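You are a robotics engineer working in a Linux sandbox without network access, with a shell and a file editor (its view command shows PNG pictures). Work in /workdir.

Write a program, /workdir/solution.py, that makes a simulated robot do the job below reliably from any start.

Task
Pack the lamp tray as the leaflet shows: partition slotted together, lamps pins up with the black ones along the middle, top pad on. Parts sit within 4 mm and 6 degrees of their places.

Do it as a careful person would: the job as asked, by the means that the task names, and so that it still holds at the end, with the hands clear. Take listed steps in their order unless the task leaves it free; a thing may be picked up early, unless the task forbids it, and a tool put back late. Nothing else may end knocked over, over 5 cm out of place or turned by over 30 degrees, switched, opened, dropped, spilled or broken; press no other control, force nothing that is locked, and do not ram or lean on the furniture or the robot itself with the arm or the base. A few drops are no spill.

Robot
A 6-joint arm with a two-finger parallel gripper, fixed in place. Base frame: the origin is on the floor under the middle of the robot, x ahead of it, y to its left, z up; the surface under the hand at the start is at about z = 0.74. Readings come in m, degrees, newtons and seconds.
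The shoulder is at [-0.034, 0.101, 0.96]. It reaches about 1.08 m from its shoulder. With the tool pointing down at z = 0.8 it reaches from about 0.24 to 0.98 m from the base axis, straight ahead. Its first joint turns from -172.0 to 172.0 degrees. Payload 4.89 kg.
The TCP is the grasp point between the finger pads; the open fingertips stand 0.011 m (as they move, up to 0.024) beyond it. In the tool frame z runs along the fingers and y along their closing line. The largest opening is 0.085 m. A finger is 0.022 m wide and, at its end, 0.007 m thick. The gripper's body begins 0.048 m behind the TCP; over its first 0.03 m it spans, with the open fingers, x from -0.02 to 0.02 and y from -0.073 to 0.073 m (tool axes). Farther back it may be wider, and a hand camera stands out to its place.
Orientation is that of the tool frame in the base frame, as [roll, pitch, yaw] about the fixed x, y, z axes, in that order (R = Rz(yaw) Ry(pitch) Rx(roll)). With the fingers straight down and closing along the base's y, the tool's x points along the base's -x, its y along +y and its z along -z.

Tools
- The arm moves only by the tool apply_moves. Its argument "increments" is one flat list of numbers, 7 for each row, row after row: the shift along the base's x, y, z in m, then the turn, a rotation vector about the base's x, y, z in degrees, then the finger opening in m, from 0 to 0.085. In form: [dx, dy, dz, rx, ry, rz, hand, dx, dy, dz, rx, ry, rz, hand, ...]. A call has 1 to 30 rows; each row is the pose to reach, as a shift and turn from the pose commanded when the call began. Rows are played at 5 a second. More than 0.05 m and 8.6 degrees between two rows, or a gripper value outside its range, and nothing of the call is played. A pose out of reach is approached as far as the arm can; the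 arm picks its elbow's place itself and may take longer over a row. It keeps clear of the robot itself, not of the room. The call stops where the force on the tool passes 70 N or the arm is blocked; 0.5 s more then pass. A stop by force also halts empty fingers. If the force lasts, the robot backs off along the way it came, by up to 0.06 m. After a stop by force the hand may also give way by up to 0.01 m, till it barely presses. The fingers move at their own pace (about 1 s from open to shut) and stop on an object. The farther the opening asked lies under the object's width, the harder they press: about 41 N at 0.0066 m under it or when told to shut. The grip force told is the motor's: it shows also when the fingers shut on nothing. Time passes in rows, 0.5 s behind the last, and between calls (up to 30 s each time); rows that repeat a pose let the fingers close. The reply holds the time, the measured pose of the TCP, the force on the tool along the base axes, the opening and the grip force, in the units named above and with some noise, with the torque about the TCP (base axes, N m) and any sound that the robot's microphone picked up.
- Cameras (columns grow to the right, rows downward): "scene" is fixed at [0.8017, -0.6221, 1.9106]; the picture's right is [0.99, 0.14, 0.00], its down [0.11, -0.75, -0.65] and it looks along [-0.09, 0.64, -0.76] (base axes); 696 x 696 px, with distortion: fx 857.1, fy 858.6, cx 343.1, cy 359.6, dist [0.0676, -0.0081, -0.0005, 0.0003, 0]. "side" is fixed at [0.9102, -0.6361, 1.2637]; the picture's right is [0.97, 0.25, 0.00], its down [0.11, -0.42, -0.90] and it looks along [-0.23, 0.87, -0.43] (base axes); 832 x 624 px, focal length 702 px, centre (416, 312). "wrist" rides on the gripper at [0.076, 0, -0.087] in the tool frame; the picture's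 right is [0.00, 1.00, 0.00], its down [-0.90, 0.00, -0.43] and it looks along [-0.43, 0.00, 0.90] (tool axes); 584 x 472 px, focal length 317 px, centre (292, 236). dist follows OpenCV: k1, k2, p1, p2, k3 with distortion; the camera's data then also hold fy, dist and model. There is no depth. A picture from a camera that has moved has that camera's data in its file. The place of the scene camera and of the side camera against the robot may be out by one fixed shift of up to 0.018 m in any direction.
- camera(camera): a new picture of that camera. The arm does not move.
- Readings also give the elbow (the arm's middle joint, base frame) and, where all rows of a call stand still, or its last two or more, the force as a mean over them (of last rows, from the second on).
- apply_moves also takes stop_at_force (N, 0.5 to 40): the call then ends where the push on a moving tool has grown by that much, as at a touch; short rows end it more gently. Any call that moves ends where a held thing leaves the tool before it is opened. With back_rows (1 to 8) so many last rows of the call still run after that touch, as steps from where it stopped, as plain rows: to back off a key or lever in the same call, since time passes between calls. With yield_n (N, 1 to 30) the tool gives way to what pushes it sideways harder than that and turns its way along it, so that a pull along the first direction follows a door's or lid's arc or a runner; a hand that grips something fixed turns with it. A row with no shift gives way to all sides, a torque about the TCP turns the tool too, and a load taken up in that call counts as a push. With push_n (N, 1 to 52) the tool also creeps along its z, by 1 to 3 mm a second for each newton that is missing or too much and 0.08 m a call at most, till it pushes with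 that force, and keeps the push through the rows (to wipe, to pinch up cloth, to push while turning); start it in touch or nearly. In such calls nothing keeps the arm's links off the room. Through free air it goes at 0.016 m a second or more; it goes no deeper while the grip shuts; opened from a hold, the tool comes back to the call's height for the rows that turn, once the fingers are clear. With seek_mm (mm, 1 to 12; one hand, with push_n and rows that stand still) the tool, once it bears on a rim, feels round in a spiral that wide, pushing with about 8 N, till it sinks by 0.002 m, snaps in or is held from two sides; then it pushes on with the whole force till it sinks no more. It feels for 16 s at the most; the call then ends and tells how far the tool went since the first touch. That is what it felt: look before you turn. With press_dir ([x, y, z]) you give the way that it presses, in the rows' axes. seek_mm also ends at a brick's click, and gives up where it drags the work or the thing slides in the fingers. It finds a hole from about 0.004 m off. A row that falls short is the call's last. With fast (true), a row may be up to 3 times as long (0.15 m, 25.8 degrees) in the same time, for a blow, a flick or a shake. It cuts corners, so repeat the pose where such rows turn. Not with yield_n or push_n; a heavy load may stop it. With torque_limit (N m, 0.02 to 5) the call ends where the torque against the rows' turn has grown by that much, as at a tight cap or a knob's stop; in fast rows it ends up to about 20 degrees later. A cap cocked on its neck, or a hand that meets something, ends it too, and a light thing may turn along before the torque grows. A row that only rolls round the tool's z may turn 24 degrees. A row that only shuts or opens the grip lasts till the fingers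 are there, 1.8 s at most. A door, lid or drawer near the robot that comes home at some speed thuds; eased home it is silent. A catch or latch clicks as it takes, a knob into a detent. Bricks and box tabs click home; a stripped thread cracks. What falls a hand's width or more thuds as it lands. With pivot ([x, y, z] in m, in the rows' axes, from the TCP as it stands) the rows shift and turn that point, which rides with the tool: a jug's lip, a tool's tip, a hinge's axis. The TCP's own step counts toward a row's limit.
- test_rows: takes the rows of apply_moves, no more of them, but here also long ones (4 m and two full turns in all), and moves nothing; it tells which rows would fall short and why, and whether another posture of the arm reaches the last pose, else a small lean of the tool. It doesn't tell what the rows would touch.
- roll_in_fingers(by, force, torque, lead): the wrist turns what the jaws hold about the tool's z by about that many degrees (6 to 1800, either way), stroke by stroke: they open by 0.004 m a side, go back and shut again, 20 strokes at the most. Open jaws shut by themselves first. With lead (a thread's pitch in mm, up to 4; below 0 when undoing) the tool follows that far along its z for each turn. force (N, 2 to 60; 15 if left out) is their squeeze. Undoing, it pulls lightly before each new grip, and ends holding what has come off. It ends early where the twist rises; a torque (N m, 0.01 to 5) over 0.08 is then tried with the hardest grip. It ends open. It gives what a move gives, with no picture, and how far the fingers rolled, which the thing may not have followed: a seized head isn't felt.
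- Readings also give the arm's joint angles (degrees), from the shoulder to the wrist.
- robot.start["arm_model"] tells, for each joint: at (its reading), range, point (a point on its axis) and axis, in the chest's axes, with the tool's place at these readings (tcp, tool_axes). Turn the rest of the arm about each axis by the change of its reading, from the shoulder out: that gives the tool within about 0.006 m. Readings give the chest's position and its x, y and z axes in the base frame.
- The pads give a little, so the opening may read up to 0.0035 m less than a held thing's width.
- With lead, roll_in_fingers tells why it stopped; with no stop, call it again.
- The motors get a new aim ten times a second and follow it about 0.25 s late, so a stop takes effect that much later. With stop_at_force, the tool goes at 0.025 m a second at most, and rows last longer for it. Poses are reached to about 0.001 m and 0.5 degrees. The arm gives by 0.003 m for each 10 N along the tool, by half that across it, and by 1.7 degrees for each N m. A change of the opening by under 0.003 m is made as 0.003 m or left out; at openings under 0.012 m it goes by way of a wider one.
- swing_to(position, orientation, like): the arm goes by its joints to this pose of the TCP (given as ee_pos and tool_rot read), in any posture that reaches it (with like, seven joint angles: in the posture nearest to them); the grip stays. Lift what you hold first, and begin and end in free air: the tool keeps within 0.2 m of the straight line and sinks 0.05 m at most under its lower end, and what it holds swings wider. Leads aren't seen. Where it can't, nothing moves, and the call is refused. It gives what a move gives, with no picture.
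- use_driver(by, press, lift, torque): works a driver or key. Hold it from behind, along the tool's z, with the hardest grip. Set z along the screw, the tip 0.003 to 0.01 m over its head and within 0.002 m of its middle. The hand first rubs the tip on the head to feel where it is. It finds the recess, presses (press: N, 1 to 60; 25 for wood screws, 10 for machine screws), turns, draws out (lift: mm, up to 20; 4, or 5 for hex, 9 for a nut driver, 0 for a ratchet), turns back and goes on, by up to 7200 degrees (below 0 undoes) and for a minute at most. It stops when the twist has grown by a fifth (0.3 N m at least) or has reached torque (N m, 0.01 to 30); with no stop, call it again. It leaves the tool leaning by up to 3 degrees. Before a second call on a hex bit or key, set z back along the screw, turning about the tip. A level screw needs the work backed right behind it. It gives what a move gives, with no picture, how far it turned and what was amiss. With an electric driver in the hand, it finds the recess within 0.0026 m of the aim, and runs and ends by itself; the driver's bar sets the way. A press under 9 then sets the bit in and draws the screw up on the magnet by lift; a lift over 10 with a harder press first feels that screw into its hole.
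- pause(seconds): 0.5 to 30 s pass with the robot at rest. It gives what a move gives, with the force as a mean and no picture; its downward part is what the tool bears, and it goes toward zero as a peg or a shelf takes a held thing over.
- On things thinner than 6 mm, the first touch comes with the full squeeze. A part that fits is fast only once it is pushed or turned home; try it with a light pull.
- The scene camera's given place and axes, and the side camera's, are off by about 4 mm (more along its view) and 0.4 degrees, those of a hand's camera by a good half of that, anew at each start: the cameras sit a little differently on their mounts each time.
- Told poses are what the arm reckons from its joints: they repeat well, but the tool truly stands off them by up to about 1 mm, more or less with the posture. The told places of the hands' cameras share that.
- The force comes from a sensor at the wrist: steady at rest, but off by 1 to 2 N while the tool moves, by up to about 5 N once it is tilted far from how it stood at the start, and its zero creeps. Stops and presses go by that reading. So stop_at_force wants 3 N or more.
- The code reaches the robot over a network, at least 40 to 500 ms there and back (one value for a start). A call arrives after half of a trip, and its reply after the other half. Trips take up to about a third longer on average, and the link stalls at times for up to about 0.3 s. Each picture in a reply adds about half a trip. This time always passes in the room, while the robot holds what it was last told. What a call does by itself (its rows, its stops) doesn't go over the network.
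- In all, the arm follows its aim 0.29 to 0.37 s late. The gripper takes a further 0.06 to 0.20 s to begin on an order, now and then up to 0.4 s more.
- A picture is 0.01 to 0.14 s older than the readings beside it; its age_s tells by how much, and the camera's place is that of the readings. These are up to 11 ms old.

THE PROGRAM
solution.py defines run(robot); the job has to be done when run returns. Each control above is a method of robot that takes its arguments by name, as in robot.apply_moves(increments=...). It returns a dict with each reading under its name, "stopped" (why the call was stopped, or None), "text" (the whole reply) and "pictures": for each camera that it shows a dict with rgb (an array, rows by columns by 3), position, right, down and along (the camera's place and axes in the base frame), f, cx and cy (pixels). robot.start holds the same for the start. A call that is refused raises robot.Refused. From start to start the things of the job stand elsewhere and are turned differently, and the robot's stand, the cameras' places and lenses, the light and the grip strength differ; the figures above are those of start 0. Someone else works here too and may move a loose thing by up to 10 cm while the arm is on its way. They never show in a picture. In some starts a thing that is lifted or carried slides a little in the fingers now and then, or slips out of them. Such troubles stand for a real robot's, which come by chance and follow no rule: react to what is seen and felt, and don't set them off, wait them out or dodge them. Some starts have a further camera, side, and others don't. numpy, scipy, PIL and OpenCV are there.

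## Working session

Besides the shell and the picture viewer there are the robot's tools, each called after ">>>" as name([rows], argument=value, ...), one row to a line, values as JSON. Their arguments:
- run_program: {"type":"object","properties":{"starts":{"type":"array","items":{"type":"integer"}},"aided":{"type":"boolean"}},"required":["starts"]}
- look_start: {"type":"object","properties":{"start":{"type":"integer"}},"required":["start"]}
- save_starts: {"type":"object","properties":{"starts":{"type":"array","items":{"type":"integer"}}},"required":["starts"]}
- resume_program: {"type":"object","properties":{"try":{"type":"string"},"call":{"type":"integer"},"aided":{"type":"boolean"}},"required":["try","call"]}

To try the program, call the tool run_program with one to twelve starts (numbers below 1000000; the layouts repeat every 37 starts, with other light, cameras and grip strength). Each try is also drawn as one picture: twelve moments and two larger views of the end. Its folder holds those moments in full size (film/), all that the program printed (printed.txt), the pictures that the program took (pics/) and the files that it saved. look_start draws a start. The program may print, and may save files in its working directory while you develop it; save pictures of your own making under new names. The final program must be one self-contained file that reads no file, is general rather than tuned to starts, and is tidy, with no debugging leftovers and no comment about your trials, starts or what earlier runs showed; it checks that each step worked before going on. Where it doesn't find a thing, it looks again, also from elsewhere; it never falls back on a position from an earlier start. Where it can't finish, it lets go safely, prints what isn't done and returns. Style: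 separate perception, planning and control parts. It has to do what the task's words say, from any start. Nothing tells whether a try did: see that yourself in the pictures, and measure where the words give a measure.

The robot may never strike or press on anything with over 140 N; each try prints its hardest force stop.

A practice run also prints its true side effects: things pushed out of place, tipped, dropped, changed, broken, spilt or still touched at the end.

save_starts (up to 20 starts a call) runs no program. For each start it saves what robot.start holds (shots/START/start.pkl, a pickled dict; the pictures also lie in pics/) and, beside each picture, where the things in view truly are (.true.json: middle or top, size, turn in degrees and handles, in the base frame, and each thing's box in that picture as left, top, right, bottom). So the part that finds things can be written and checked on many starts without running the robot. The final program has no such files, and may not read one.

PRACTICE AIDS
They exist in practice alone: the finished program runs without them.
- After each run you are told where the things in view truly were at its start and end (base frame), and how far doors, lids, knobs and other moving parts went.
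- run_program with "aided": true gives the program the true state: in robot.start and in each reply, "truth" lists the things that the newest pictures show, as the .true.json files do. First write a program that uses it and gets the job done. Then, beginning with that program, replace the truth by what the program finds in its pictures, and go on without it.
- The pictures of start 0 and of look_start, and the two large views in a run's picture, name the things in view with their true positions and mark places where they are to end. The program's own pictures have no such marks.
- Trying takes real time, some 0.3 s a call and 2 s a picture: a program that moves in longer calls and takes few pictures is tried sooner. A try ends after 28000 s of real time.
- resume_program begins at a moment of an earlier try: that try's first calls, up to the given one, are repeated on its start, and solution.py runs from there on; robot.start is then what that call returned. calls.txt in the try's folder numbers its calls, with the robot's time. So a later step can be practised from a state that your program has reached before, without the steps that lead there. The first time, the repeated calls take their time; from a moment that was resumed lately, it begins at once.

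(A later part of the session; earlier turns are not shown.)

```bash
cd /workdir && cat src/c_planning.py
```

```text
# ======================================================================================
# Planning
# ======================================================================================

FINGERS_DOWN = np.diag([-1.0, 1.0, -1.0, 1.0])
LIFT, HOVER = 0.09, 0.065
FINE = 0.005
DESCENT = ((0.0, 0.0), (0.015, 0.0), (0.03, 0.004), (0.06, 0.01))  # height over a grip, room to spare


@dataclass(frozen=True, eq=False)
class Slot:
    """A part's place in the tray's frame, whose y points away from the robot."""

    shape: Shape
    pose: np.ndarray

    def holds(self, pose):
        """Whether a pose in the tray's frame is well within the tolerance, either way round."""
        error = inverse(self.pose) @ pose
        return (np.linalg.norm(error[:2, 3]) < 0.003 and error[2, 3] < 0.002
                and lean_of(error) < 2.0 and abs(wrap(yaw_of(error), 180)) < 3.5)

    def engages(self, pose):
        """Whether a strip at a pose in the tray's frame has entered this slot."""
        error = inverse(self.pose) @ pose
        return (np.all(np.abs(origin(error)) < (0.005, 0.002, 0.017)) and lean_of(error) < 9.0
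                and abs(wrap(yaw_of(error), 180)) < 1.5)


@functools.lru_cache
def packing_order():
    """The leaflet's steps: long strips, short strips, three rows of lamps, pad."""
    floor = TRAY.FLOOR
    slots = [Slot(LONG_STRIP, shift(0, side * PITCH / 2, floor)) for side in (1, -1)]
    slots += [Slot(SHORT_STRIP, upright((x, 0, floor), 90)) for x in (0, -PITCH, PITCH)]
    for y, colour in zip(CELL_ROWS[::-1], ("white", "black", "white")):
        slots += [Slot(LAMPS[colour], shift(x, y, floor)) for x in CELL_COLUMNS]
    return slots + [Slot(PAD, shift(z=floor + Strip.HEIGHT))]


class Bench:
    """Where everything was last seen."""

    def __init__(self, height):
        self.height = height
        self.tray = self.rack = self.leaflet = None
        self.loose, self.packed = [], []

    @property
    def racked(self):
        """The strips that belong in the rack still, with their sideways offsets in it."""
        return RACK_ORDER[:max(0, len(RACK_ORDER) - len(self.packed))]

    def contents(self):
        return [Thing(slot.shape, self.tray.pose @ slot.pose) for slot in self.packed]

    def things(self, but=None):
        everything = [self.tray, self.rack, self.leaflet] + self.contents() + self.loose
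        return [thing for thing in everything if thing is not None and thing is not but]

    def of_shape(self, shape):
        return [thing for thing in self.loose if thing.shape is shape]

    def vacant(self, shape):
        """The empty slots that a part of this kind fits into."""
        return [slot for slot in packing_order()
                if type(slot.shape) is type(shape) and slot not in self.packed]

    def in_place(self, part, slot):
        return part is not None and slot.holds(inverse(self.tray.pose) @ part.pose)

    def move_tray(self, pose):
        """Record a new pose of the tray, the same way round as before."""
        if self.tray is not None and abs(wrap(yaw_of(pose) - yaw_of(self.tray.pose))) > 90:
            pose = pose @ turn(Z * 180)
        self.tray = Thing(TRAY, pose)

    def forget(self, part):
        self.loose = [thing for thing in self.loose if thing is not part]

    def forget_lamps(self, pose, radius):
        self.loose = [thing for thing in self.loose
                      if not isinstance(thing.shape, Lamp) or distance(thing.pose, pose) > radius]

    def taken(self, point):
        """Whether the tray, the rack or the leaflet stands on a point of the bench."""
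        fixtures = [thing for thing in (self.rack, self.leaflet) if thing is not None]
        in_tray = np.all(np.abs(place(inverse(self.tray.pose), point)[:2]) < TRAY.OUTER)
        return in_tray or clearance(np.array([point + 0.004 * Z]), 0.0, fixtures) < 0


def hand_pose(position, heading, tilt=0.0):
    """The tool with its camera looking along a heading and its fingers tilted that way."""
    return upright(position, heading) @ turn(-tilt * Y) @ FINGERS_DOWN


def raised(pose, height):
    return shift(z=height) @ pose


@functools.lru_cache
def gripper_points(opening, spacing):
    return np.vstack([fill(solid, spacing) for solid in gripper_solids(opening)])


def clearance(points, radii, things):
    """The least gap between some balls and the boxes of some things."""
    least = 0.1
    for thing in things:
        local = place(inverse(thing.pose), points)
        for low, high in thing.shape.boxes:
            outside = np.maximum(low - local, local - high)
            gaps = np.linalg.norm(np.maximum(outside, 0), axis=1) + np.minimum(outside.max(1), 0)
            least = min(least, (gaps - radii).min())
    return least


@dataclass
class Posture:
    swing: float
    roll: float
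    stretch: float
    joints: np.ndarray


class Arm:
    """The arm's postures in closed form, with its sizes read from the arm model."""

    ROLL_LIMIT, LEAST_STRETCH, STRETCH_SPARE = 168.0, 0.16, 0.006
    JOINT_RADIUS, COLUMN_RADIUS = 0.06, 0.14
    BODY = np.array([(0.076, 0.0, -0.095, 0.033), (0.045, 0.0, -0.11, 0.025),
                     (0.0, 0.0, -0.11, 0.045), (0.0, 0.0, -0.15, 0.045), (0.0, 0.0, -0.19, 0.045)])

    def __init__(self, start):
        model, chest = start["arm_model"], np.array(start["chest position"])
        self.base, shoulder, _, elbow, wrist, knuckle, _ = chest + model["point"]
        across, forward, down = (np.array(model["axis"][k]) for k in (1, 5, 6))
        tcp = chest + model["tcp"]
        self.hand = (tcp - knuckle) @ down
        centre = tcp - self.hand * down
        self.offset = (centre - self.base) @ across
        self.link = abs((centre - wrist) @ forward)
        self.length = sum(np.linalg.norm(np.cross(end - begin, across))
                          for begin, end in ((shoulder, elbow), (elbow, wrist)))

    def outward(self, position):
        return unit((position - self.base) * (1, 1, 0))

    def stations(self, height):
        """Points that cover the bench within reach, the middle ones first."""
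        return np.array([place(upright((*self.base[:2], height), swing), (radius, 0, 0))
                         for swing in (20, 42, -2, -24, 62) for radius in (0.65, 0.47, 0.3, 0.83, 1.0)])

    def posture(self, tool):
        back, down = -tool[:3, 0], tool[:3, 2]
        centre = origin(tool) - self.hand * down
        radius = max(np.linalg.norm((centre - self.base)[:2]), self.offset)
        swing = bearing(centre - self.base) - np.degrees(np.arcsin(self.offset / radius))
        across = turn(Z * swing)[:3, 1]
        forward = unit(np.cross(down, across))
        knuckle = centre - self.link * forward
        wrist = knuckle - self.offset * across
        roll = np.degrees(np.arctan2(np.cross(forward, back) @ down, forward @ back))
        return Posture(swing, roll, np.linalg.norm(wrist - self.base),
                       np.array([centre, knuckle, wrist]))

    def reaches(self, tool):
        posture = self.posture(tool)
        return (self.LEAST_STRETCH < posture.stretch < self.length - self.STRETCH_SPARE
                and abs(posture.roll) < self.ROLL_LIMIT)

    def drawn_in(self, tool):
        """The pose itself, or the nearest one toward the base that the arm can stretch to."""
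        while self.posture(tool).stretch > self.length - self.STRETCH_SPARE:
            tool = shift(*(-0.002 * self.outward(origin(tool)))) @ tool
        return tool

    def clearance(self, tool, opening, things, floor, cargo=None, spacing=0.02):
        """The least gap of the hand, the wrist and what is carried to things and to the bench."""
        points = gripper_points(opening, spacing)
        if cargo is not None:
            points = np.vstack([points, place(cargo.pose, cargo.shape.hull)])
        radii = np.r_[np.zeros(len(points)), self.BODY[:, 3], [self.JOINT_RADIUS] * 3]
        points = np.vstack([place(tool, np.vstack([points, self.BODY[:, :3]])),
                            self.posture(tool).joints])
        above_bench = (points[:, 2] - 1.5 * radii).min() - floor
        off_column = (np.linalg.norm((points - self.base)[:-2, :2], axis=1) - radii[:-2]).min()
        return min(clearance(points, radii, things), above_bench, off_column - self.COLUMN_RADIUS)

    def _split(self, tool):
        """Position, swing from the vertical, and heading as the last joint's range has it."""
        down = tool[:3, 2]
        swing = unit(np.cross(down, Z)) * np.degrees(np.arccos(np.clip(-down[2], -1, 1)))
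        posture = self.posture(tool)
        about = posture.swing - posture.roll
        heading = about + wrap(bearing(-(turn(-swing) @ tool)[:3, 0]) - about)
        return np.r_[origin(tool), swing, heading]

    def path(self, stops, step=0.04, step_angle=7.5):
        """Rows through some poses, easing in and out, within the arm's reach and range."""
        keys = np.array([self._split(tool) for tool in stops])
        legs = np.diff(keys, axis=0)
        rows = np.maximum(np.linalg.norm(legs[:, :3], axis=1) / step,
                          (np.linalg.norm(legs[:, 3:6], axis=1) + np.abs(legs[:, 6])) / step_angle)
        run = np.r_[0, np.cumsum(rows + 1e-6)]
        pace = np.r_[0.4, np.ones(int(run[-1])), 0.7, 0.3]
        stations = np.cumsum(pace) / pace.sum() * run[-1]
        keys = np.array([np.interp(stations, run, column) for column in keys.T]).T
        return [self.drawn_in(shift(*key[:3]) @ turn(key[3:6]) @ hand_pose((0, 0, 0), key[6]))
                for key in keys]

    def route(self, start, goal, opening, bench, cargo=None):
        """A path that keeps off everything, by a higher and nearer way if need be."""
        things = bench.things()

        def gap(tool):
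            return self.clearance(tool, opening, things, bench.height, cargo)

        wanted = min(0.012, gap(start) - 0.002, gap(goal) - 0.002)
        routes = []
        for rise, retreat in ((0, 0), (0.03, 0), (0.05, 0.06), (0.1, 0.12)):
            detours = [shift(*(rise * Z - retreat * self.outward(origin(end)))) @ end
                       for end in (start, goal)]
            rows = self.path([start, *detours, goal])
            routes.append((min(map(gap, rows)), rows))
            if routes[-1][0] >= wanted:
                break
        return max(routes, key=lambda route: route[0])[1]

    def viewpoint(self, target, heading, span, slant, opening, bench, tilt=0.0, cargo=None):
        """A free pose whose camera sees the target from span away, slant off the fingers' line."""
        sight = span * np.array([-np.sin(np.radians(slant)), 0, np.cos(np.radians(slant))])
        stand_off = shift(*-(origin(NOMINAL_MOUNT) + sight))
        things = bench.things()
        options = itertools.product(range(-180, 180, 15), range(0, 46, 5), (0, 0.03, 0.06, 0.12))
        for veer, lean, rise in sorted(options, key=lambda o: abs(o[0]) / 3 + o[1] + 300 * o[2]):
            tool = raised(hand_pose(target, heading + veer, tilt + lean) @ stand_off, rise)
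            if self.reaches(tool) and self.clearance(tool, opening, things, bench.height, cargo) > 0.01:
                return tool
        return self.drawn_in(hand_pose(target + 0.25 * Z, bearing(self.outward(target))))


@dataclass(frozen=True)
class Hold:
    """How a kind of part is handled."""

    height: float  # of the fingertips on the part
    width: float  # of the part between them
    approach: float  # opening to come down with
    release: float  # opening to leave with
    tolerance: float  # of the aim above the slot
    snug: float  # the last stretch into the slot, which may need a push
    slack: float  # how far short it may land, having slid in the fingers
    tries: int  # to lower it before it is put back and taken anew
    headings: tuple
    slides: tuple = (0.0,)
    leans: tuple = (0,)
    shut: float = 0.0  # opening asked for to hold it
    margin: float = 0.0005  # least gap between the hand and other things


HOLDS = {
    Strip: Hold(0.015, 0.003, 0.018, 0.014, 0.0004, 0.031, 0.023, 1, (0, 180)),
    FlatStrip: Hold(0.0006, 0.0342, 0.043, 0.043, 0.001, 0.0, 0.0, 1, (0, 180),
                    (0.0, -0.02, 0.02, -0.04, 0.04, -0.06, 0.06), shut=0.031, margin=-0.0015),
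    Lamp: Hold(0.0365, 0.0218, 0.034, 0.029, 0.0007, 0.0, 0.026, 1, tuple(range(0, 360, 15))),
    Pad: Hold(0.016, 0.005, 0.03, 0.013, 0.0005, 0.0, 0.005, 3, (90, 270), (0.0, -0.02, 0.02),
              tuple(range(-32, 33, 4))),
}
AIM_OFFSETS = 0.001 * np.array([0 * X, 0 * X, 0 * X, X, -X, Y, -Y])
TILTS = range(-36, 37, 4)
SCOOPS = tuple(itertools.product(range(-24, 25, 12), (0.0, -0.045, 0.045, -0.06, 0.06), range(-42, 43, 6)))


def hold_of(shape):
    return HOLDS[type(shape)]


def fingertip_drop(tilt):
    """How far the lower corner of a tilted fingertip is below its middle."""
    return FINGER_WIDTH / 2 * abs(np.sin(np.radians(tilt)))


def grip_on(shape, heading, tilt, slide=0.0, lean=0.0):
    """The tool's pose in a part's frame, with the fingertips' lower corner at the hold's height."""
    hold = hold_of(shape)
    tip = shift(slide, 0, hold.height + fingertip_drop(tilt))
    hand = hand_pose((0, 0, 0), 0, tilt) @ shift(z=-finger_reach(hold.width))
    if isinstance(shape, Strip):
        return turn(Z * heading) @ turn(X * lean) @ tip @ hand
    return turn(Z * heading) @ tip @ turn(X * lean) @ hand


def either_way(pose):
    return pose, pose @ turn(Z * 180)


@dataclass
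class Transfer:
    """The tool's pose in the part's frame as it takes the part and as it carries it.

    The two differ where only a leaning hand gets at the part, which then swings into line.
    The seat is the part's goal in the tray's frame.
    """

    take: np.ndarray
    grip: np.ndarray
    seat: np.ndarray
    opening: float

    def above(self, part, height):
        """The tool on its way down to a part, with the part between the fingers."""
        closing = (part.pose @ (self.grip if part.shape is PAD else self.take))[:3, 1]
        return shift(*height * unit(Z - closing[2] * closing)) @ part.pose @ self.take


def workable(arm, tool, headroom):
    return tool[2, 2] < -0.45 and arm.reaches(tool) and arm.reaches(raised(tool, headroom))


def plan_transfer(arm, bench, part, seats, tool, grips=None):
    """The most upright grip that takes a part from its place to one of some seats, or None."""
    shape, hold = part.shape, hold_of(part.shape)
    others, roll_now = bench.things(but=part), arm.posture(tool).roll

    def cost(transfer):
        pick, put = part.pose @ transfer.take, bench.tray.pose @ transfer.seat @ transfer.grip
        if not (workable(arm, pick, 0.04) and workable(arm, put, HOVER)):
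            return np.inf
        stops = [(transfer.above(part, height), transfer.opening, spare) for height, spare in DESCENT]
        gap = 0.003
        for stop, opening, spare in [*stops, (put, hold.release, 0.0)]:
            gap = min(gap, arm.clearance(stop, opening, others, bench.height, spacing=FINE) - spare)
            if gap < hold.margin:
                return np.inf
        first, second = arm.posture(pick).roll, arm.posture(put).roll
        return abs(first - roll_now) + abs(second - first) + abs(second) - 100000 * gap

    def awkwardness(grip):
        tilt, slide, lean = grip
        return np.hypot(tilt, 1.5 * lean) + 400 * abs(slide) + (6 if lean else 0)

    for tilt, slide, lean in sorted(grips or itertools.product(TILTS, hold.slides, hold.leans), key=awkwardness):
        sway = 1.7 * shape.HEIGHT * abs(np.sin(np.radians(lean))) if isinstance(shape, Strip) else 0.0
        transfers = [Transfer(grip_on(shape, heading, tilt, slide, lean), grip_on(shape, heading, tilt, slide),
                              seat, round(hold.approach + sway, 3))
                     for heading, seat in itertools.product(hold.headings, seats)]
        costs = [cost(transfer) for transfer in transfers]
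        if np.isfinite(min(costs)):
            return transfers[int(np.argmin(costs))]
    return None


def plan_righting(arm, bench, strip, home, tool):
    """The next move that brings a fallen strip onto its edge at its home: (part, transfer) or None.

    Where no finger gets under it, it is first taken by its edges and laid across a corner of the tray.
    """
    def scoop(fallen):
        return plan_transfer(arm, bench, fallen, either_way(inverse(bench.tray.pose) @ home), tool, SCOOPS)

    transfer = scoop(strip)
    if transfer is not None:
        return strip, transfer
    frame = FlatStrip.frame(strip.pose)
    flat = Thing(FlatStrip(strip.shape), strip.pose @ frame)
    spots = [upright((x * TRAY.OUTER[0], y * TRAY.OUTER[1], TRAY.HEIGHT), bearing((x, y)) + 90) @ shift(y=0.03)
             for x, y in itertools.product((1, -1), repeat=2)]
    spots.sort(key=lambda spot: distance(bench.tray.pose @ spot, strip.pose))
    for seat in itertools.chain(*map(either_way, spots)):
        propped = Thing(strip.shape, bench.tray.pose @ seat @ inverse(frame))
        if distance(propped.pose, strip.pose) > 0.01 and scoop(propped):
            transfer = plan_transfer(arm, bench, flat, [seat], tool)
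            if transfer is not None:
                return flat, transfer
    return None


def plan_rescue(arm, bench, lamp, places, strays=()):
    """A grip on a lamp in any attitude and one of some places to stand it up at, or None.

    A lamp that was lying is set down still slanting, so that the hand stays off the bench; it
    drops onto its lens when it is let go. One that only the widest tilts get at falls over again,
    but then lies in the open.
    """
    shape, things = lamp.shape, [*bench.things(but=lamp), *strays]
    opening, steepest = hold_of(shape).approach, 52

    def grip_for(heading, tilt, depth):
        return grip_on(shape, heading, tilt, slide=depth * np.sin(np.radians(tilt)))

    def awkwardness(option):
        _, tilt, depth = option
        lean = 180 - lean_of(lamp.pose @ grip_for(*option))
        return max(lean, 0.3 * abs(tilt)) - 2000 * depth + 100 * (abs(tilt) > 90)

    def gap(tool):
        return arm.clearance(tool, opening, things, bench.height, spacing=FINE) if workable(arm, tool, 0.04) else -1.0

    headings = bearing(-lamp.pose[2, :3]) + np.array(hold_of(shape).headings)
    options = sorted(itertools.product(headings, range(-120, 121, 8), (0.005, 0.0025)), key=awkwardness)
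    gaps = {option: gap(lamp.pose @ grip_for(*option)) for option in options}
    for option in sorted(options, key=lambda option: -min(gaps[option], 0.0005)):
        if gaps[option] < -0.003:
            break
        (heading, tilt, _), grip = option, grip_for(*option)
        slant = tilt - np.clip(tilt, -steepest, steepest)
        stance = raised(turn(Y * slant), shape.RADIUS * abs(np.sin(np.radians(slant)))) @ turn(-Z * heading)
        for spot, veer in itertools.product(places, (0, 35, -35, 70, -70, 105, -105, 140, -140)):
            ahead = bearing(arm.outward(origin(spot))) + 180 * (tilt < 0)
            seat = upright(origin(spot), ahead + veer) @ stance
            if gap(seat @ grip) > 0.01:
                return Transfer(grip, grip, inverse(bench.tray.pose) @ seat, opening)
    return None


def plan_making_room(arm, bench, stray, places):
    """The standing lamp that is nearest to a stray one's neck and a move for it, or None."""
    neck = stray.pose @ shift(z=0.045)
    places = [spot for spot in places if distance(spot, neck) > 0.12]
    lamps = [thing for thing in bench.loose if isinstance(thing.shape, Lamp)]
    for lamp in sorted(lamps, key=lambda lamp: distance(lamp.pose, neck)):
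        transfer = distance(lamp.pose, neck) < 0.1 and plan_rescue(arm, bench, lamp, places, [stray])
        if transfer:
            return lamp, transfer
    return None


def plan_presses(arm, bench, strip, slot):
    """Poses of the shut fingers on both ends of a strip once it is home, the higher end first."""
    seat, uphill = bench.tray.pose @ slot.pose, strip.pose[:3, 0] * strip.pose[2, 0]
    ends = place(seat, [(side * (strip.shape.length / 2 - 0.025), 0, Strip.HEIGHT) for side in (1, -1)])
    presses = []
    for end in sorted(ends, key=lambda end: -end @ uphill):
        tools = (raised(hand_pose(end, bearing(arm.outward(end)), tilt), fingertip_drop(tilt))
                 @ shift(z=-finger_reach(0.0)) for tilt in TILTS if tilt >= 0)
        presses += itertools.islice((tool for tool in tools if workable(arm, tool, HOVER)), 1)
    return presses
```

```bash
cd /workdir && sed -n 1,320p src/b_perception.py
```

```text
# ======================================================================================
# Perception
# ======================================================================================

NOMINAL_MOUNT = np.array([[0.0, -0.9026, -0.4305, 0.0757],
                          [1.0, 0.0, 0.0, 0.0],
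                          [0.0, -0.4305, 0.9026, -0.0864],
                          [0.0, 0.0, 0.0, 1.0]])
BENCH_COLOUR = np.array([80, 95, 84], np.float32)
ON_BENCH = (0, 1, 5)
ANY_WAY = (0, 1, 2, 3, 4, 5)
FAINT, CLEAR = 0.28, 0.4


def told_camera_pose(picture):
    pose = shift(*picture["position"])
    axes = np.array([picture["right"], picture["down"], picture["along"]]).T
    pose[:3, :3] = Rotation.from_matrix(axes).as_matrix()
    return pose


def nudge(step):
    """Pose for a small step: three shifts in metres, three turns in degrees."""
    return shift(*step[:3]) @ turn(step[3:])


def tints(rgb):
    """How warm and how green each pixel is, whatever its brightness."""
    red, green, blue = np.moveaxis(np.log(rgb + 4.0), -1, 0)
    return red - blue, 2 * green - red - blue


def soft(value, width):
    return np.clip(value / width, -1, 1)


def sample(image, pixels, interpolation):
    grid = pixels.astype(np.float32).reshape(pixels.shape[0], -1, 2)
    return cv2.remap(image, grid, None, interpolation).reshape(pixels.shape[:-1] + image.shape[2:])


class View:
    """A picture, balanced on the bench's colour, with the pose and lens that it was taken with."""

    def __init__(self, picture, pose, tool=None, opening=None):
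        self.pose, self.tool = pose, tool
        self.focal = np.array([picture["f"], picture.get("fy", picture["f"])])
        self.centre = np.array([picture["cx"], picture["cy"]]) - 0.5
        self.distortion = picture.get("dist")
        self.rgb = self._balanced(picture["rgb"].astype(np.float32))
        self.clear = np.ones(self.rgb.shape[:2], np.float32)
        self.clear[:3] = self.clear[-3:] = self.clear[:, :3] = self.clear[:, -3:] = 0
        if tool is not None:
            for solid in gripper_solids(opening):
                self.blot(self.clear, place(tool, solid), 5)
        self._layers = {}

    @staticmethod
    def _balanced(rgb):
        coarse = cv2.blur(rgb, (5, 5))[::4, ::4]
        warmth, greenness = tints(coarse)
        bench = (greenness > 0.2) & (np.abs(warmth + 0.05) < 0.22) & (coarse[..., 1] > 45)
        if bench.sum() < 300:
            return rgb
        gain = BENCH_COLOUR / np.median(coarse[bench], axis=0)
        return (rgb * gain / gain[1] * np.clip(gain[1], 0.7, 1.4)).astype(np.float32)

    def blot(self, image, solid, margin):
        """Set to zero where a convex piece appears, and some pixels around it."""
        hull = cv2.convexHull(np.round(self.project(solid)).astype(np.int32))
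        cv2.fillConvexPoly(image, hull, 0)
        cv2.polylines(image, [hull], True, 0, 2 * margin)

    @property
    def eye(self):
        return self.pose[:3, 3]

    def project(self, points, pose=None):
        pose = self.pose if pose is None else pose
        local = (points - pose[:3, 3]) @ pose[:3, :3]
        flat = np.clip(local[..., :2] / np.maximum(local[..., 2:], 1e-3), -2.5, 2.5)
        if self.distortion is not None:
            k1, k2, p1, p2, k3 = self.distortion
            x, y = flat[..., 0], flat[..., 1]
            r = np.minimum(x * x + y * y, 1.0)
            gain = 1 + r * (k1 + r * (k2 + r * k3))
            flat = np.stack([x * gain + 2 * p1 * x * y + p2 * (r + 2 * x * x),
                             y * gain + 2 * p2 * x * y + p1 * (r + 2 * y * y)], -1)
        return flat * self.focal + self.centre

    def layer(self, name):
        """Edge images, and colour classes from -1 (surely not) to 1 (surely), 0 where unseen."""
        if not self._layers:
            sharp = cv2.GaussianBlur(self.rgb, (0, 0), 0.6)
            smooth = cv2.GaussianBlur(self.rgb, (0, 0), 0.9)
            warmth, greenness = tints(smooth)
            light = smooth[..., 0] / BENCH_COLOUR[0]
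            classes = {
                "bench": np.minimum.reduce([soft(greenness - 0.17, 0.04), soft(light - 0.3, 0.1),
                                            soft(0.24 - np.abs(warmth + 0.05), 0.05)]),
                "card": np.minimum(soft(warmth - 0.3, 0.08), soft(light - 0.4, 0.1)),
                "blue": soft(-0.4 - warmth, 0.1),
                "white": np.minimum.reduce([soft(light - 1.2, 0.15), soft(0.18 - greenness, 0.04),
                                            soft(0.24 - np.abs(warmth - 0.06), 0.05)]),
                "grey": np.minimum.reduce([soft(light - 0.3, 0.1), soft(0.12 - greenness, 0.04),
                                           soft(0.33 - np.abs(warmth - 0.2), 0.05)]),
                "paper": np.minimum(soft(light - 1.75, 0.15), soft(0.3 - warmth, 0.05)),
                "black": np.minimum.reduce([soft(0.68 - smooth[..., 1] / BENCH_COLOUR[1], 0.08),
                                            soft(0.22 - greenness, 0.08),
                                            soft(0.5 - np.abs(warmth), 0.08)]),
            }
            warm = sharp[..., 0] - 0.85 * sharp[..., 2]
            classes["glow"] = np.clip(warm / 50, 0, 1.5)
            classes["only blue"] = np.maximum(classes["blue"], 0)
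            self._layers = {key: value * self.clear for key, value in classes.items()}
            self._layers.update(warm=warm, colour=sharp, clear=self.clear)
        return self._layers[name]

    def sample(self, name, pixels, interpolation=cv2.INTER_LINEAR):
        return sample(self.layer(name), pixels, interpolation)

    def at(self, name, points):
        return self.sample(name, self.project(points))

    def share(self, name, points):
        """The part of the points in sight that show a colour class; None if few are in sight."""
        seen = self.at("clear", points) > 0.9
        if seen.mean() < 0.3:
            return None
        return float((self.at(name, points)[seen] > 0).mean())


# ---- coarse search: slide a set of colour probes over the bench -----------------------

def patch(xs, ys, z, spacing=0.008):
    axes = [np.linspace(a, b, max(1, round(abs(b - a) / spacing) + 1)) for a, b in (xs, ys)]
    return np.array([(x, y, z) for x in axes[0] for y in axes[1]])


def border(length, width, z):
    sides = [patch((-length, length), (s * width, s * width), z) for s in (1, -1)]
    return np.vstack(sides + [patch((s * length, s * length), (-width, width), z) for s in (1, -1)])


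def disc(radius, z):
    return np.vstack([ring((0, 0, z), radius * share, count)
                      for share, count in ((1.0, 16), (0.65, 10), (0.3, 5))])


def scan(view, probes, bench_z, centre, radius, step, yaws, count, apart, least):
    """Best poses for probes of (colour class, points at one height, weight), best first."""
    extent = max(np.linalg.norm(points[:, :2], axis=1).max() for _, points, _ in probes)
    rim, half = int(extent / step) + 2, int(radius / step)
    ticks = step * np.arange(-half - rim, half + rim + 1)
    xs, ys = np.meshgrid(centre[0] + ticks, centre[1] + ticks)
    plans = [view.at(name, np.dstack([xs, ys, np.full_like(xs, bench_z + points[0, 2])]))
             for name, points, _ in probes]
    total = sum(abs(weight) for _, _, weight in probes)
    size = cv2.getOptimalDFTSize(len(ticks))
    spectra = [cv2.dft(np.pad(plan, (0, size - len(ticks)))) for plan in plans]
    best = np.full((2 * half + 1, 2 * half + 1), -1.0, np.float32)
    best_yaw = np.zeros_like(best)
    for yaw in yaws:
        product = 0
        for spectrum, (_, points, weight) in zip(spectra, probes):
            cells = np.round(place(turn(Z * yaw), points)[:, :2] / step).astype(int) + rim
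            kernel = np.zeros((size, size), np.float32)
            np.add.at(kernel, (cells[:, 1], cells[:, 0]), weight / total / len(points))
            product = product + cv2.mulSpectrums(spectrum, cv2.dft(kernel), 0, conjB=True)
        score = cv2.idft(product, flags=cv2.DFT_SCALE)[:len(best), :len(best)]
        best_yaw[score > best] = yaw
        best = np.maximum(best, score)
    best = 0.95 * best + 0.05 * cv2.GaussianBlur(best, (0, 0), 2)
    found = []
    while len(found) < count and best.max() > least:
        row, column = np.unravel_index(best.argmax(), best.shape)
        position = xs[row + rim, column + rim], ys[row + rim, column + rim], bench_z
        found.append((upright(position, best_yaw[row, column]), float(best[row, column])))
        cv2.circle(best, (int(column), int(row)), int(apart / step), -1.0, -1)
    return found


def poses(hits):
    return [pose for pose, _ in hits]


def scan_tray(view, bench_z, centre, radius):
    length, width = TRAY.OUTER
    probes = [("card", patch((-0.1, 0.1), (-0.06, 0.06), 0.02, 0.012), 0.5)]
    for z in (0.002, TRAY.HEIGHT):
        probes += [("card", border(length - 0.005, width - 0.004, z), 1.0),
                   ("card", border(length + 0.007, width + 0.007, z), -1.0)]
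    return scan(view, probes, bench_z, centre, radius, 0.004, range(0, 180, 4), 3, 0.08, 0.2)


def scan_pad(view, bench_z, centre, radius):
    length, width = PAD.HALF
    top = PAD.THICKNESS
    holes = np.vstack([ring(hole, 0.007, 6) for hole in PAD.holes])
    webs = np.vstack([ring(hole, 0.022, 8) for hole in PAD.holes])
    probes = [("card", holes, -1.0), ("card", webs, 1.0),
              ("card", border(length + 0.007, width + 0.007, top), -0.5)]
    return scan(view, probes, bench_z, centre, radius, 0.004, range(0, 180, 4), 2, 0.1, 0.3)


def scan_clutter(view, bench_z, centre, radius):
    """Places that look like a mix of card and blue, the size of the strips' rack."""
    probes = [("card", disc(0.06, 0.02), 1.0), ("blue", disc(0.06, 0.02), 1.0),
              ("bench", disc(0.07, 0.01), -0.5), ("bench", ring((0, 0, 0), 0.125, 48), 0.5)]
    return scan(view, probes, bench_z, centre, radius, 0.006, [0], 10, 0.1, -0.1)


def scan_strips(view, strips, foot_z, centre, radius, yaws):
    """Places for a set of (strip, sideways offset) that stand side by side on their edges."""
    tops, flanks, ends, beyond = [], [], [], []
    for strip, y in strips:
        half, top = strip.length / 2, strip.HEIGHT
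        tops.append(patch((-half, half), (y, y), top, 0.002))
        for side in (1, -1):
            flanks.append(tops[-1] + side * 0.004 * Y)
            ends.append(patch((side * (half - 0.014), side * (half - 0.002)), (y, y), top, 0.002))
            beyond.append(ends[-1] + side * 0.016 * X)
    probes = [("glow", np.vstack(points), weight)
              for points, weight in ((tops, 1.0), (flanks, -1.0), (ends, 0.3), (beyond, -0.3))]
    probes += [("only blue", top - 0.01 * Z, 0.1 if strip is SHORT_STRIP else -0.1)
               for top, (strip, _) in zip(tops, strips)]
    return scan(view, probes, foot_z, centre, radius, 0.002, yaws, 3, 0.02, 0.04)


def scan_leaflets(view, bench_z, centre, radius):
    def line(low, high, rise):
        run = rise * LEAFLET.RUN / LEAFLET.RISE
        return patch((low, high), (run, run), rise)

    half = LEAFLET.WIDTH / 2
    probes = [("paper", line(-half, half, -0.012), -1.0),
              ("paper", line(-half, half, LEAFLET.RISE + 0.012), -1.0)]
    for rise in (0.008, 0.09, 0.18, LEAFLET.RISE - 0.008):
        beside = np.vstack([line(s * (half + 0.008), s * (half + 0.03), rise) for s in (1, -1)])
        probes += [("paper", line(0.005 - half, half - 0.005, rise), 0.8), ("paper", beside, -0.3)]
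    return scan(view, probes, bench_z, centre, radius, 0.008, range(0, 360, 3), 2, 0.4, 0.45)


def scan_lamps(view, colour, bench_z, centre, radius):
    probes = [(colour, disc(0.019, 0.008), 1.0), (colour, disc(0.007, 0.042), 0.5),
              (colour, ring((0, 0, 0.008), 0.032, 32), -1.0),
              (colour, ring((0, 0, 0.05), 0.03, 32), -0.3),
              ("bench", ring((0, 0, 0.004), 0.034, 32), 0.5)]
    return scan(view, probes, bench_z, centre, radius, 0.003, [0], 20, 0.04, 0.35)


# ---- fine fit: pull a shape's edges onto those of the picture --------------------------

@dataclass
class Fit:
    pose: np.ndarray
    support: float = 0.0
    spread: float = 1.0

    def good(self, support=0.5, spread=0.0005):
        return self.support >= support and self.spread <= spread


@dataclass
class Matches:
    points: np.ndarray
    targets: np.ndarray
    normals: np.ndarray
    weights: np.ndarray

    def misses(self, pixels):
        return ((pixels - self.targets) * self.normals).sum(1)


def match_edges(view, shape, pose, reach, hiders=()):
    """For each edge sample in sight, the best picture edge within reach pixels across it."""
    samples = shape.outline(place(inverse(pose), view.eye))
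    points = place(pose, samples[:, :3])
    seen = np.ones(len(points), bool)
    for other in hiders:
        back = inverse(other.pose)
        seen &= ~other.shape.hides(place(back, view.eye), place(back, points))
    if len(points):
        seen &= view.at("clear", points) > 0.99
    samples, points = samples[seen], points[seen]
    if not len(points):
        return Matches(np.zeros((0, 3)), np.zeros((0, 2)), np.zeros((0, 2)), np.zeros(0))
    pixels = view.project(points)
    along, outward = (view.project(place(pose, samples[:, :3] + 1e-4 * samples[:, k:k + 3])) - pixels
                      for k in (3, 6))
    along = unit(along)
    normals = along[:, ::-1] * (1, -1)
    normals *= np.where((normals * outward).sum(1) < 0, -1, 1)[:, None]

    steps = np.arange(-reach - 1.0, reach + 1.01, 0.5)
    lines = pixels[:, None] + steps[None, :, None] * normals[:, None]
    signed = shape.channel == "warm"
    profile = np.mean([view.sample("warm" if signed else "colour", lines + k * along[:, None],
                                   cv2.INTER_CUBIC) for k in (-1, 0, 1)], axis=0)
    slope = profile[:, :-2] - profile[:, 2:]
    if not signed:
        slope = np.linalg.norm(slope + 2 * (slope - slope.mean(-1, keepdims=True)), axis=-1) / 2
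    steps = steps[1:-1]
    before, here, after = slope[:, :-2], slope[:, 1:-1], slope[:, 2:]
    merit = np.where((here >= before) & (here >= after), here, 0) * (1 - 0.4 * (steps[1:-1] / reach) ** 2)
    rows, peak = np.arange(len(points)), merit.argmax(1)
    before, here, after = before[rows, peak], here[rows, peak], after[rows, peak]
    fraction = np.clip(0.5 * (before - after) / (before - 2 * here + after - 1e-6), -0.5, 0.5)
    offsets = steps[1:-1][peak] + 0.5 * fraction
    weights = np.clip((here - 2.0) / 8.0, 0, 1) * (merit[rows, peak] > 0)
    return Matches(samples[:, :3], pixels + offsets[:, None] * normals, normals, weights)


def solve(misses, sigmas, start, tolerance):
    """Robust least squares with a Gaussian prior; returns the step and its covariance."""
    def terms(scaled):
        values = misses(scaled * sigmas)
        robust = np.sign(values) * tolerance * np.sqrt(np.log1p((values / tolerance) ** 2))
```

```bash
cd /workdir && sed -n 320,620p src/b_perception.py; cat dev/footer.py; cat dev/inject.json
```

```text
        robust = np.sign(values) * tolerance * np.sqrt(np.log1p((values / tolerance) ** 2))
        return np.r_[robust / 0.5, scaled]

    result = least_squares(terms, start / sigmas, method="lm", max_nfev=25 * len(sigmas), xtol=1e-4)
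    return result.x * sigmas, np.linalg.inv(result.jac.T @ result.jac) * np.outer(sigmas, sigmas)


def fit_shape(views, shape, pose, free=ON_BENCH, reaches=(8, 5, 3, 2), hiders=(), sigmas=(0.01, 5.0),
              frame=None):
    """Fit a pose to pictures along the free axes (0-2 shifts, 3-5 turns) of its own or a frame."""
    free, frame = list(free), pose if frame is None else frame
    in_frame = inverse(frame) @ pose
    scale = np.repeat(sigmas, 3)[free]
    values = np.zeros(len(free))

    def posed(values):
        step = np.zeros(6)
        step[free] = values
        return frame @ nudge(step) @ in_frame

    def misses(values):
        moved = posed(values)
        return np.concatenate([found.misses(view.project(place(moved, found.points)))
                               for view, found in zip(views, matches)])

    for reach in reaches:
        matches = [match_edges(view, shape, posed(values), reach, hiders) for view in views]
        weights = np.concatenate([found.weights for found in matches])
        if np.count_nonzero(weights) < 12:
            return Fit(pose)
        values, covariance = solve(lambda v: misses(v) * weights, scale, values, reach / 4)
    support = np.mean((np.abs(misses(values)) < 0.9) & (weights > 0.1))
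    spread = max(np.sqrt(covariance[k, k]) for k, axis in enumerate(free) if axis < 3)
    return Fit(posed(values), float(support), float(spread))


def calibrate(views, tray, mount):
    """Find the hand camera's true mount and the tray's pose from several views of the tray."""
    sigmas = np.r_[[0.004] * 3, [0.3] * 3, 0.02, 0.02, 0.001, 5.0]
    values = np.zeros(10)

    def unpack(values):
        return mount @ nudge(values[:6]), tray @ nudge(np.r_[values[6:9], 0, 0, values[9]])

    def misses(values):
        new_mount, new_tray = unpack(values)
        return [m.misses(view.project(place(new_tray, m.points), view.tool @ new_mount))
                for view, m in zip(views, matches)]

    for reach in (12, 8, 5, 3, 2, 2):
        new_mount, new_tray = unpack(values)
        for view in views:
            view.pose = view.tool @ new_mount
        matches = [match_edges(view, TRAY, new_tray, reach) for view in views]
        weights = np.concatenate([m.weights for m in matches])
        values, _ = solve(lambda v: np.concatenate(misses(v)) * weights, sigmas, values, reach / 4)
    support = min(np.mean((np.abs(miss) < 0.9) & (m.weights > 0.1)) if len(miss) else 0.0
                  for miss, m in zip(misses(values), matches))
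    return (*unpack(values), float(support))


def find_pins(view, lamp, pose, reach=0.003):
    """A lamp's pose from the round edges of its pin heads, and how clearly they stand out."""
    step, half = 0.00025, 64
    ticks = step * np.arange(-half, half + 1)
    xs, ys = np.meshgrid(ticks, ticks)
    pixels = view.project(place(pose, np.dstack([xs, ys, np.full_like(xs, lamp.HEIGHT)])))
    light = np.log(np.abs(view.sample("colour", pixels, cv2.INTER_CUBIC).mean(-1)) + 25)
    down, right = np.gradient(cv2.GaussianBlur(light, (0, 0), 1.2), 1000 * step)
    slope = right + 1j * down
    edges = np.exp(2j * np.angle(slope)) * np.abs(slope) / (np.abs(slope) + 0.1)
    spokes = (xs + 1j * ys)[half - 16:half + 17, half - 16:half + 17]
    rim = np.exp(-0.5 * ((np.abs(spokes) - lamp.PIN_RADIUS) / 0.0003) ** 2)
    head = np.exp(2j * np.angle(spokes)) * rim / rim.sum()
    spots = np.float32(cv2.filter2D(edges.real, -1, head.real) + cv2.filter2D(edges.imag, -1, head.imag))

    def best_of(xs, ys, yaws):
        grid = np.array(np.meshgrid(xs, ys, yaws)).reshape(3, -1)
        spoke = lamp.PIN_OFFSET * np.array([np.cos(np.radians(grid[2])), np.sin(np.radians(grid[2]))])
        first, second = (map_coordinates(spots, half + (grid[:2] + side * spoke)[::-1] / step)
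                         for side in (1, -1))
        scores = (first + second) / 2 - 0.3 * np.abs(first - second)
        return *grid[:, scores.argmax()], float(scores.max())

    shifts, fine = np.arange(-reach, reach, step), np.linspace(-1, 1, 17)
    x, y, yaw, _ = best_of(shifts, shifts, range(0, 180, 3))
    x, y, yaw, strength = best_of(x + step * fine, y + step * fine, yaw + 3 * fine)
    return pose @ upright((x, y, 0), yaw), strength


def find_top_edge(view, strip, seat):
    """The pose of a strip in its slots, from where its grey or blue face ends, and how clearly."""
    side = np.sign(place(inverse(seat), view.eye)[1]) * strip.THICKNESS / 2
    edge = patch((-0.42 * strip.length, 0.42 * strip.length), (side, side), strip.HEIGHT, 0.002)
    options = [seat @ shift(z=rise) @ turn(Y * pitch)
               for rise in np.arange(-0.003, 0.026, 0.0005) for pitch in np.arange(-5, 5.1, 0.25)]
    points = np.array([place(option, edge) for option in options])
    above, below = (tints(view.at("colour", points + height * Z) + 30)[0] for height in (0.0014, -0.0014))
    contrast = (above - below) * view.at("clear", points)
    best = contrast.mean(1).argmax()
    return options[best], float(np.mean(contrast[best] > 0.05))


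# ---- finding the things -----------------------------------------------------------------

def refit_tray(view, pose, hiders):
    """The tray near a pose; its walls show several parallel edges, so several starts are tried."""
    def attempt(x, y, reaches=(4, 3, 2)):
        return fit_shape([view], TRAY, pose @ shift(x, y), ON_BENCH, reaches, hiders, (0.003, 2.0))

    near = attempt(0, 0)
    if near.support > 0.93:
        return near
    others = [attempt(x, y) for x, y in ((0.0035, 0), (-0.0035, 0), (0, 0.003), (0, -0.003))]
    best = max([*others, attempt(0, 0, (12, 8, 5, 3, 2))], key=lambda fit: fit.support)
    return best if best.support > near.support + 0.04 else near


def locate_tray(view, bench_z, centre, radius, contents, hiders):
    """The tray anywhere in an area; its contents, given in its frame, look much like its walls."""
    def attempt(pose):
        inside = [Thing(thing.shape, pose @ thing.pose) for thing in contents]
        return fit_shape([view], TRAY, pose, (0, 1, 2, 5), (12, 8, 5, 3, 2), inside + hiders, (0.005, 5))

    offsets = 0.012 * np.arange(-2, 3) if contents else [0.0]
    fits = [attempt(pose @ shift(x)) for pose in poses(scan_tray(view, bench_z, centre, radius))
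            for x in offsets]
    return max(fits, key=lambda fit: fit.support * fit.good(0, 0.003), default=Fit(np.eye(4)))


def spot_free_places(view, bench_z, centre, radius):
    """Places with nothing but bare bench around them."""
    probes = [("bench", np.vstack([disc(0.025, 0), disc(0.045, 0)]), 1.0)]
    return poses(scan(view, probes, bench_z, centre, radius, 0.006, [0], 30, 0.04, 0.93))


def spot_racks(view, bench_z, centre, radius, others, strips):
    """Likely places of the rack by the strips that stand in it, best first."""
    seeds = [pose for pose in poses(scan_clutter(view, bench_z, centre, radius))
             if all(distance(pose, other) > 0.14 for other in others)]
    found = [hit for seed in seeds[:5] for hit in
             scan_strips(view, strips, bench_z + RACK.FLOOR, origin(seed), 0.05, range(0, 360, 2))]
    return [pose @ shift(z=-RACK.FLOOR) for pose in poses(sorted(found, key=lambda hit: -hit[1]))]


def spot_lamps(view, lamp, bench_z, centre, radius, hiders=()):
    """Upright lamps of one colour whose outlines fit a close picture."""
    fits = [fit_shape([view], lamp, pose, (0, 1), (9, 5, 3, 2), hiders)
            for pose, score in scan_lamps(view, lamp.colour, bench_z, centre, radius) if score > 0.5]
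    return [fit.pose for fit in fits if fit.good(0.6, 0.001)]


def fit_strip(view, strip, pose, hiders, reach=0.015):
    """Fit a standing strip: sideways by its top edges, then lengthwise by its ends and slots."""
    pose = fit_shape([view], strip, pose, (1, 5), (6, 4, 2), hiders).pose
    offsets = np.arange(-reach, reach, 0.0002)
    points = np.zeros((len(strip.marks), len(offsets), 3))
    points[..., 0], points[..., 2] = strip.marks[:, None] + offsets, strip.HEIGHT
    before, after = (view.at("colour", place(pose, points + side * 0.0006 * X)) for side in (-1, 1))
    steps = np.sqrt(np.linalg.norm(before - after, axis=2) * view.at("clear", place(pose, points)))
    pose = pose @ shift(offsets[steps.sum(0).argmax()])
    return fit_shape([view], strip, pose, ON_BENCH, (2, 2), hiders)


def face_matches(view, strip, pose):
    """Short strips are blue and long ones are not; a strip seen edge on passes."""
    eye = place(inverse(pose), view.eye)
    if abs(eye[1]) < 0.3 * eye[2]:
        return True
    side = np.sign(eye[1]) * strip.THICKNESS / 2
    blue = view.share("blue", place(pose, patch((-0.07, 0.07), (side, side), strip.HEIGHT - 0.008)))
    return blue is None or (blue > 0.4) == (strip is SHORT_STRIP)


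def check_rack(view, pose, racked):
    """The strips that stand in a rack at this pose, and how well the picture bears each out."""
    strips = [Thing(strip, pose @ shift(0, y, RACK.FLOOR)) for strip, y in racked]
    fits = [fit_strip(view, strip.shape, strip.pose, [other for other in strips if other is not strip])
            for strip in strips]
    return strips, [fit.support * face_matches(view, strip.shape, fit.pose)
                    for strip, fit in zip(strips, fits)]


def fit_packed_pad(view, seat, hiders):
    """The pad in or on the tray; the rim looks much like its edge, so several heights are tried."""
    fits = [fit_shape([view], PAD, raised_seat, ANY_WAY, reaches, hiders, (0.004, 2.0))
            for raised_seat in (seat, seat @ shift(z=0.007), seat @ shift(z=0.014))
            for reaches in ((3, 2, 2), (8, 5, 3, 2))]
    return max(fits, key=lambda fit: fit.support)


# ---- parts that have gone astray ---------------------------------------------------------

class Evidence:
    """Where a picture shows a colour that no known thing accounts for, and what hides the rest."""

    STEP, GRAZING = 3, 0.1

    def __init__(self, view, shape, things):
        self.view, colour = view, shape.colour
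        height, width = view.clear.shape
        pixels = np.dstack(np.meshgrid(np.arange(width), np.arange(height)))[1::self.STEP, 1::self.STEP]
        rays = unit(np.dstack([(pixels - view.centre) / view.focal, np.ones(pixels.shape[:2])]))
        depth = np.full(pixels.shape[:2], 2.0)
        coloured = np.uint8(cv2.blur(view.layer(colour), (7, 7)) > -0.1)
        open_to_view = 1.0 - np.float32(cv2.morphologyEx(coloured, cv2.MORPH_OPEN, np.ones((91, 91))))
        for thing in things:
            camera = inverse(thing.pose) @ view.pose
            for limits in thing.shape.boxes * (thing.shape is not RACK):
                depth = np.minimum(depth, entry(limits, origin(camera), place(camera, rays)))
            if thing.shape.colour == colour or thing.shape is LEAFLET:
                for solid in thing.shape.solids:
                    view.blot(open_to_view, place(thing.pose, solid), 3)
        depth = cv2.resize(depth.astype(np.float32), (width, height), interpolation=cv2.INTER_NEAREST)
        halo = np.ones((3, 3) if isinstance(shape, Strip) else (1, 1))
        shown = cv2.dilate(view.layer(colour), halo) * open_to_view
        self.image = np.dstack([cv2.GaussianBlur(shown, (0, 0), 1.4), depth])

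    def at(self, points):
        """From 1 (of that colour) to -1 (not so); 0 where the picture cannot tell."""
        pixels = self.view.project(points).astype(np.float32)
        found = sample(self.image, pixels, cv2.INTER_NEAREST)
        return found[..., 0] * (np.linalg.norm(points - self.view.eye, axis=-1) < found[..., 1] + 0.004)

    def score(self, skin, frames):
        """For many poses, the area of a skin that is borne out, less the area that is not."""
        turns, shifts = frames[:, :3, :3].transpose(0, 2, 1), frames[:, None, :3, 3]
        points, normals = skin[:, :3] @ turns + shifts, skin[:, 3:6] @ turns
        rays = self.view.eye - points
        ranges = np.linalg.norm(rays, axis=-1)
        facing = np.maximum((normals * rays).sum(-1) / ranges - self.GRAZING, 0) / ranges ** 2
        found = self.at(points)
        return (facing * skin[:, 6] * np.where(skin[:, 6] > 0, found, np.maximum(found, 0))).sum(1)


def random_steps(rng, count, shifts, turns):
    steps = np.tile(np.eye(4), (count, 1, 1))
    size = 0.1 ** rng.random((count, 1))
    steps[:, :3, 3] = rng.normal(size=(count, 3)) * size * shifts
    steps[:, :3, :3] = Rotation.from_rotvec(rng.normal(size=(count, 3)) * size * turns, True).as_matrix()
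    return steps


def search_poses(evidence, shape, centre, radius):
    """Poses in any attitude that best explain the evidence: many guesses, each climbing uphill."""
    rng = np.random.default_rng(0)
    extent = np.ptp(shape.hull, axis=0)
    middle = shift(z=shape.HEIGHT / 2)

    def score(frames):
        frames = frames @ inverse(middle)
        lowest = (frames[:, 2, :3] @ shape.skin[:, :3].T).min(1) + frames[:, 2, 3]
        return sum(each.score(shape.skin, frames) for each in evidence) - 5 * np.maximum(centre[2] - lowest, 0)

    points = centre + rng.uniform((-radius, -radius, 0.005), (radius, radius, 0.09), (400, 400, 3))
    votes = sum(each.at(points) for each in evidence) + 0.7 * rng.random((400, 400))
    points = points.reshape(-1, 3)[np.argsort(-votes.ravel())[:3000]].repeat(4, axis=0)
    angles = rng.normal(size=(len(points), 3)) * (1000, *shape.TUMBLE)
    frames = np.tile(np.eye(4), (len(points), 1, 1))
    frames[:, :3, 3], frames[:, :3, :3] = points, Rotation.from_euler("ZYX", angles, True).as_matrix()
    scores = score(frames)
    for keep in np.geomspace(200, 12, 30).astype(int):
        frames = frames[np.argsort(-scores)]
        kinds = np.round(np.c_[frames[:, :3, 3] / 0.02, 1.2 * frames[:, :3, 2]])
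        firsts = np.unique(kinds, axis=0, return_index=True)[1]
        frames = frames[np.sort(firsts)[:keep]]
        brood, pace = 2000 // len(frames), np.sqrt(keep / 200)
        steps = random_steps(rng, len(frames) * brood, pace * (0.008 + 0.08 * extent),
                             pace * 1.5 / (extent.sum() - extent))
        steps[::brood] = np.eye(4)
        children = frames.repeat(brood, axis=0) @ steps
        merits = score(children).reshape(-1, brood)
        frames, scores = children[brood * np.arange(len(frames)) + merits.argmax(1)], merits.max(1)
    return list(frames @ inverse(middle))


def locate_stray(views, shape, things, centre, radius, seeds=()):
    """The fit of a part in any attitude near a place on the bench, or None if nothing shows there."""
    evidence = [Evidence(view, shape, things) for view in views]

    def best_of(guesses):
        fits = [fit_shape(views, shape.contour, pose, ANY_WAY, (6, 4, 3, 2, 2), things, (0.003, 3.0))
                for pose in guesses]
        frames = np.array([fit.pose for fit in fits])
        scores = np.mean([each.score(shape.skin, frames) for each in evidence], axis=0)
        return max(zip(fits, scores), key=lambda pair: pair[0].support ** 2 * pair[1])

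    fit, score = best_of([*search_poses(evidence, shape, centre, radius), *seeds])
    if score > 0.002 and isinstance(shape, Strip):
        fit, score = best_of(fit.pose @ shift(x) for x in np.linspace(-0.07, 0.07, 15))
        fit, score = best_of([fit.pose, fit.pose @ shift(z=shape.HEIGHT) @ turn(X * 180)])
    say("stray", shape.name, len(views), 0, fit, score * 1000)
    return fit if score > 0.002 else None


# DEV ONLY
import pickle as _pk, time as _tm, copy as _cp, traceback as _tb
_LOG = []
_JOB = [None]
def _fmt(a):
    if isinstance(a, np.ndarray) and a.shape == (4, 4):
        r = Rotation.from_matrix(a[:3, :3]).as_rotvec(degrees=True)
        return "[%.1f %.1f %.1f | %.1f %.1f %.1f]" % (*(a[:3, 3] * 1e3), *r)
    if isinstance(a, (float, np.floating)):
        return "%.4f" % a
    if isinstance(a, Thing): return a.shape.name + _fmt(a.pose)
    if isinstance(a, Fit): return "Fit(%s %.2f %.2fmm)" % (_fmt(a.pose), a.support, a.spread * 1e3)
    if isinstance(a, (list, tuple)): return "(" + " ".join(map(_fmt, a)) + ")"
    return str(a)
_EV = []
def say(*a):
    if str(a[0]).isupper(): _EV.append(" ".join(map(_fmt, a[:2])))
    print("   ", *map(_fmt, a))
import os as _os, json as _js, sys as _sys
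_K = int(_os.getcwd().split("start")[-1]) if "start" in _os.getcwd() else 0
_RNG = np.random.default_rng(_K)
_CFG = _js.load(open("/workdir/dev/inject.json")) if _os.path.exists("/workdir/dev/inject.json") else {}
_CFG = _CFG if _K >= 900000 else {}
_DONE = set()
def _inject(name, kw):
    """practice only (start numbers from 900000): let the part go in mid-carry"""
    j = _JOB[0]
    if name != "apply_moves" or not _CFG or j is None or j.hand.cargo is None: return False
    f = _sys._getframe(2); names = []
    while f: names.append(f.f_code.co_name); f = f.f_back
    n = len(j.bench.packed)
    if n >= _CFG.get("until", 99): raise KeyboardInterrupt
    slots = _CFG["slots"][_K % len(_CFG["slots"])]
    if _CFG.get("tray"): return False
    if "travel" not in names or "take_aim" not in names or n in _DONE or n not in slots: return False
    _DONE.add(n)
    rows = np.array(kw["increments"]).reshape(-1, 7)
    r = int(_RNG.uniform(*_CFG["share"]) * len(rows))
    rows[r:, 6] = j.hand.width + 0.006
    rows = rows[:r + 2]
    rows = np.vstack([rows, rows[-1:], rows[-1:]])
    kw["increments"] = rows.ravel().tolist()
    say("INJECT", j.hand.cargo.shape.name, r, origin(j.hand.tool) + rows[min(r + 1, len(rows) - 1), :3])
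    return True
def _shifting(method):
    def call(j, *a):
        n = len(j.bench.packed)
        if n in _CFG["slots"][_K % len(_CFG["slots"])] and n not in _DONE:
            _DONE.add(n)
            d = upright(place(turn(Z * _RNG.uniform(0, 360)), (_RNG.uniform(0.02, 0.1), 0, 0)), _RNG.uniform(-15, 15))
            j.bench.tray.pose = j.bench.tray.pose @ d
            say("SHIFT", n, d)
        return method(j, *a)
    return call
if _CFG.get("tray"):
    if _K % 2: Job.take_aim = _shifting(Job.take_aim)
    else: Job.lower = _shifting(Job.lower)
_run = run
def run(robot):
    count = [0]
    class Spy:
        start = robot.start
        Refused = robot.Refused
        def __getattr__(self, name):
            def call(**kw):
                count[0] += 1
                dropped = _inject(name, kw)
                o = getattr(robot, name)(**kw)
                if dropped:
                    count[0] += 1
                    o = robot.apply_moves(increments=[0, 0, 0, 0, 0, 0, 0.0])
                if name == "camera":
                    j = _JOB[0]; b = j.bench
                    pic = o["pictures"][kw["camera"]]
                    _LOG.append(dict(call=count[0], camera=kw["camera"], meta={k: v for k, v in pic.items() if k != "rgb"},
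                        png=cv2.imencode(".png", pic["rgb"])[1], reading={k: v for k, v in j.hand.reading.items() if k not in ("pictures", "text")},
                        mount=j.hand.mount, cargo=j.hand.cargo and (j.hand.cargo.shape.name, j.hand.cargo.pose),
                        things=b and [(t.shape.name, t.pose) for t in b.things()], packed=b and len(b.packed), truth=o.get("truth")))
                    print("PIC", len(_LOG) - 1, "call", count[0], kw["camera"], "t", j.hand.reading["time"])
                elif o.get("stopped"):
                    print("STOP call", count[0], o["stopped"][:90], o["ee_pos"], o["force"], o["torque"], o["width"])
                elif "sound" in o.get("text", "") or "heard" in o.get("text", ""):
                    print("SOUND call", count[0], o["text"][-200:])
                return o
            return call
    init = Job.__init__
    def spy_init(self, r):
        init(self, r); _JOB[0] = self
    Job.__init__ = spy_init
    t0 = _tm.process_time()
    try:
        _run(Spy())
    except KeyboardInterrupt:
        pass
    except Exception:
        print(_tb.format_exc())
    finally:
        Job.__init__ = init
        _pk.dump(_LOG, open("log.pkl", "wb"))
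        print(" " * 3000)
        print("SUMMARY packed", len(_JOB[0].bench.packed), "events", _EV)
        print("cpu", _tm.process_time() - t0, "calls", count[0], "pics", len(_LOG))
{"tray":true,"slots": [[0,3,7,17],[1,4,12,17],[2,9,15]]}
```

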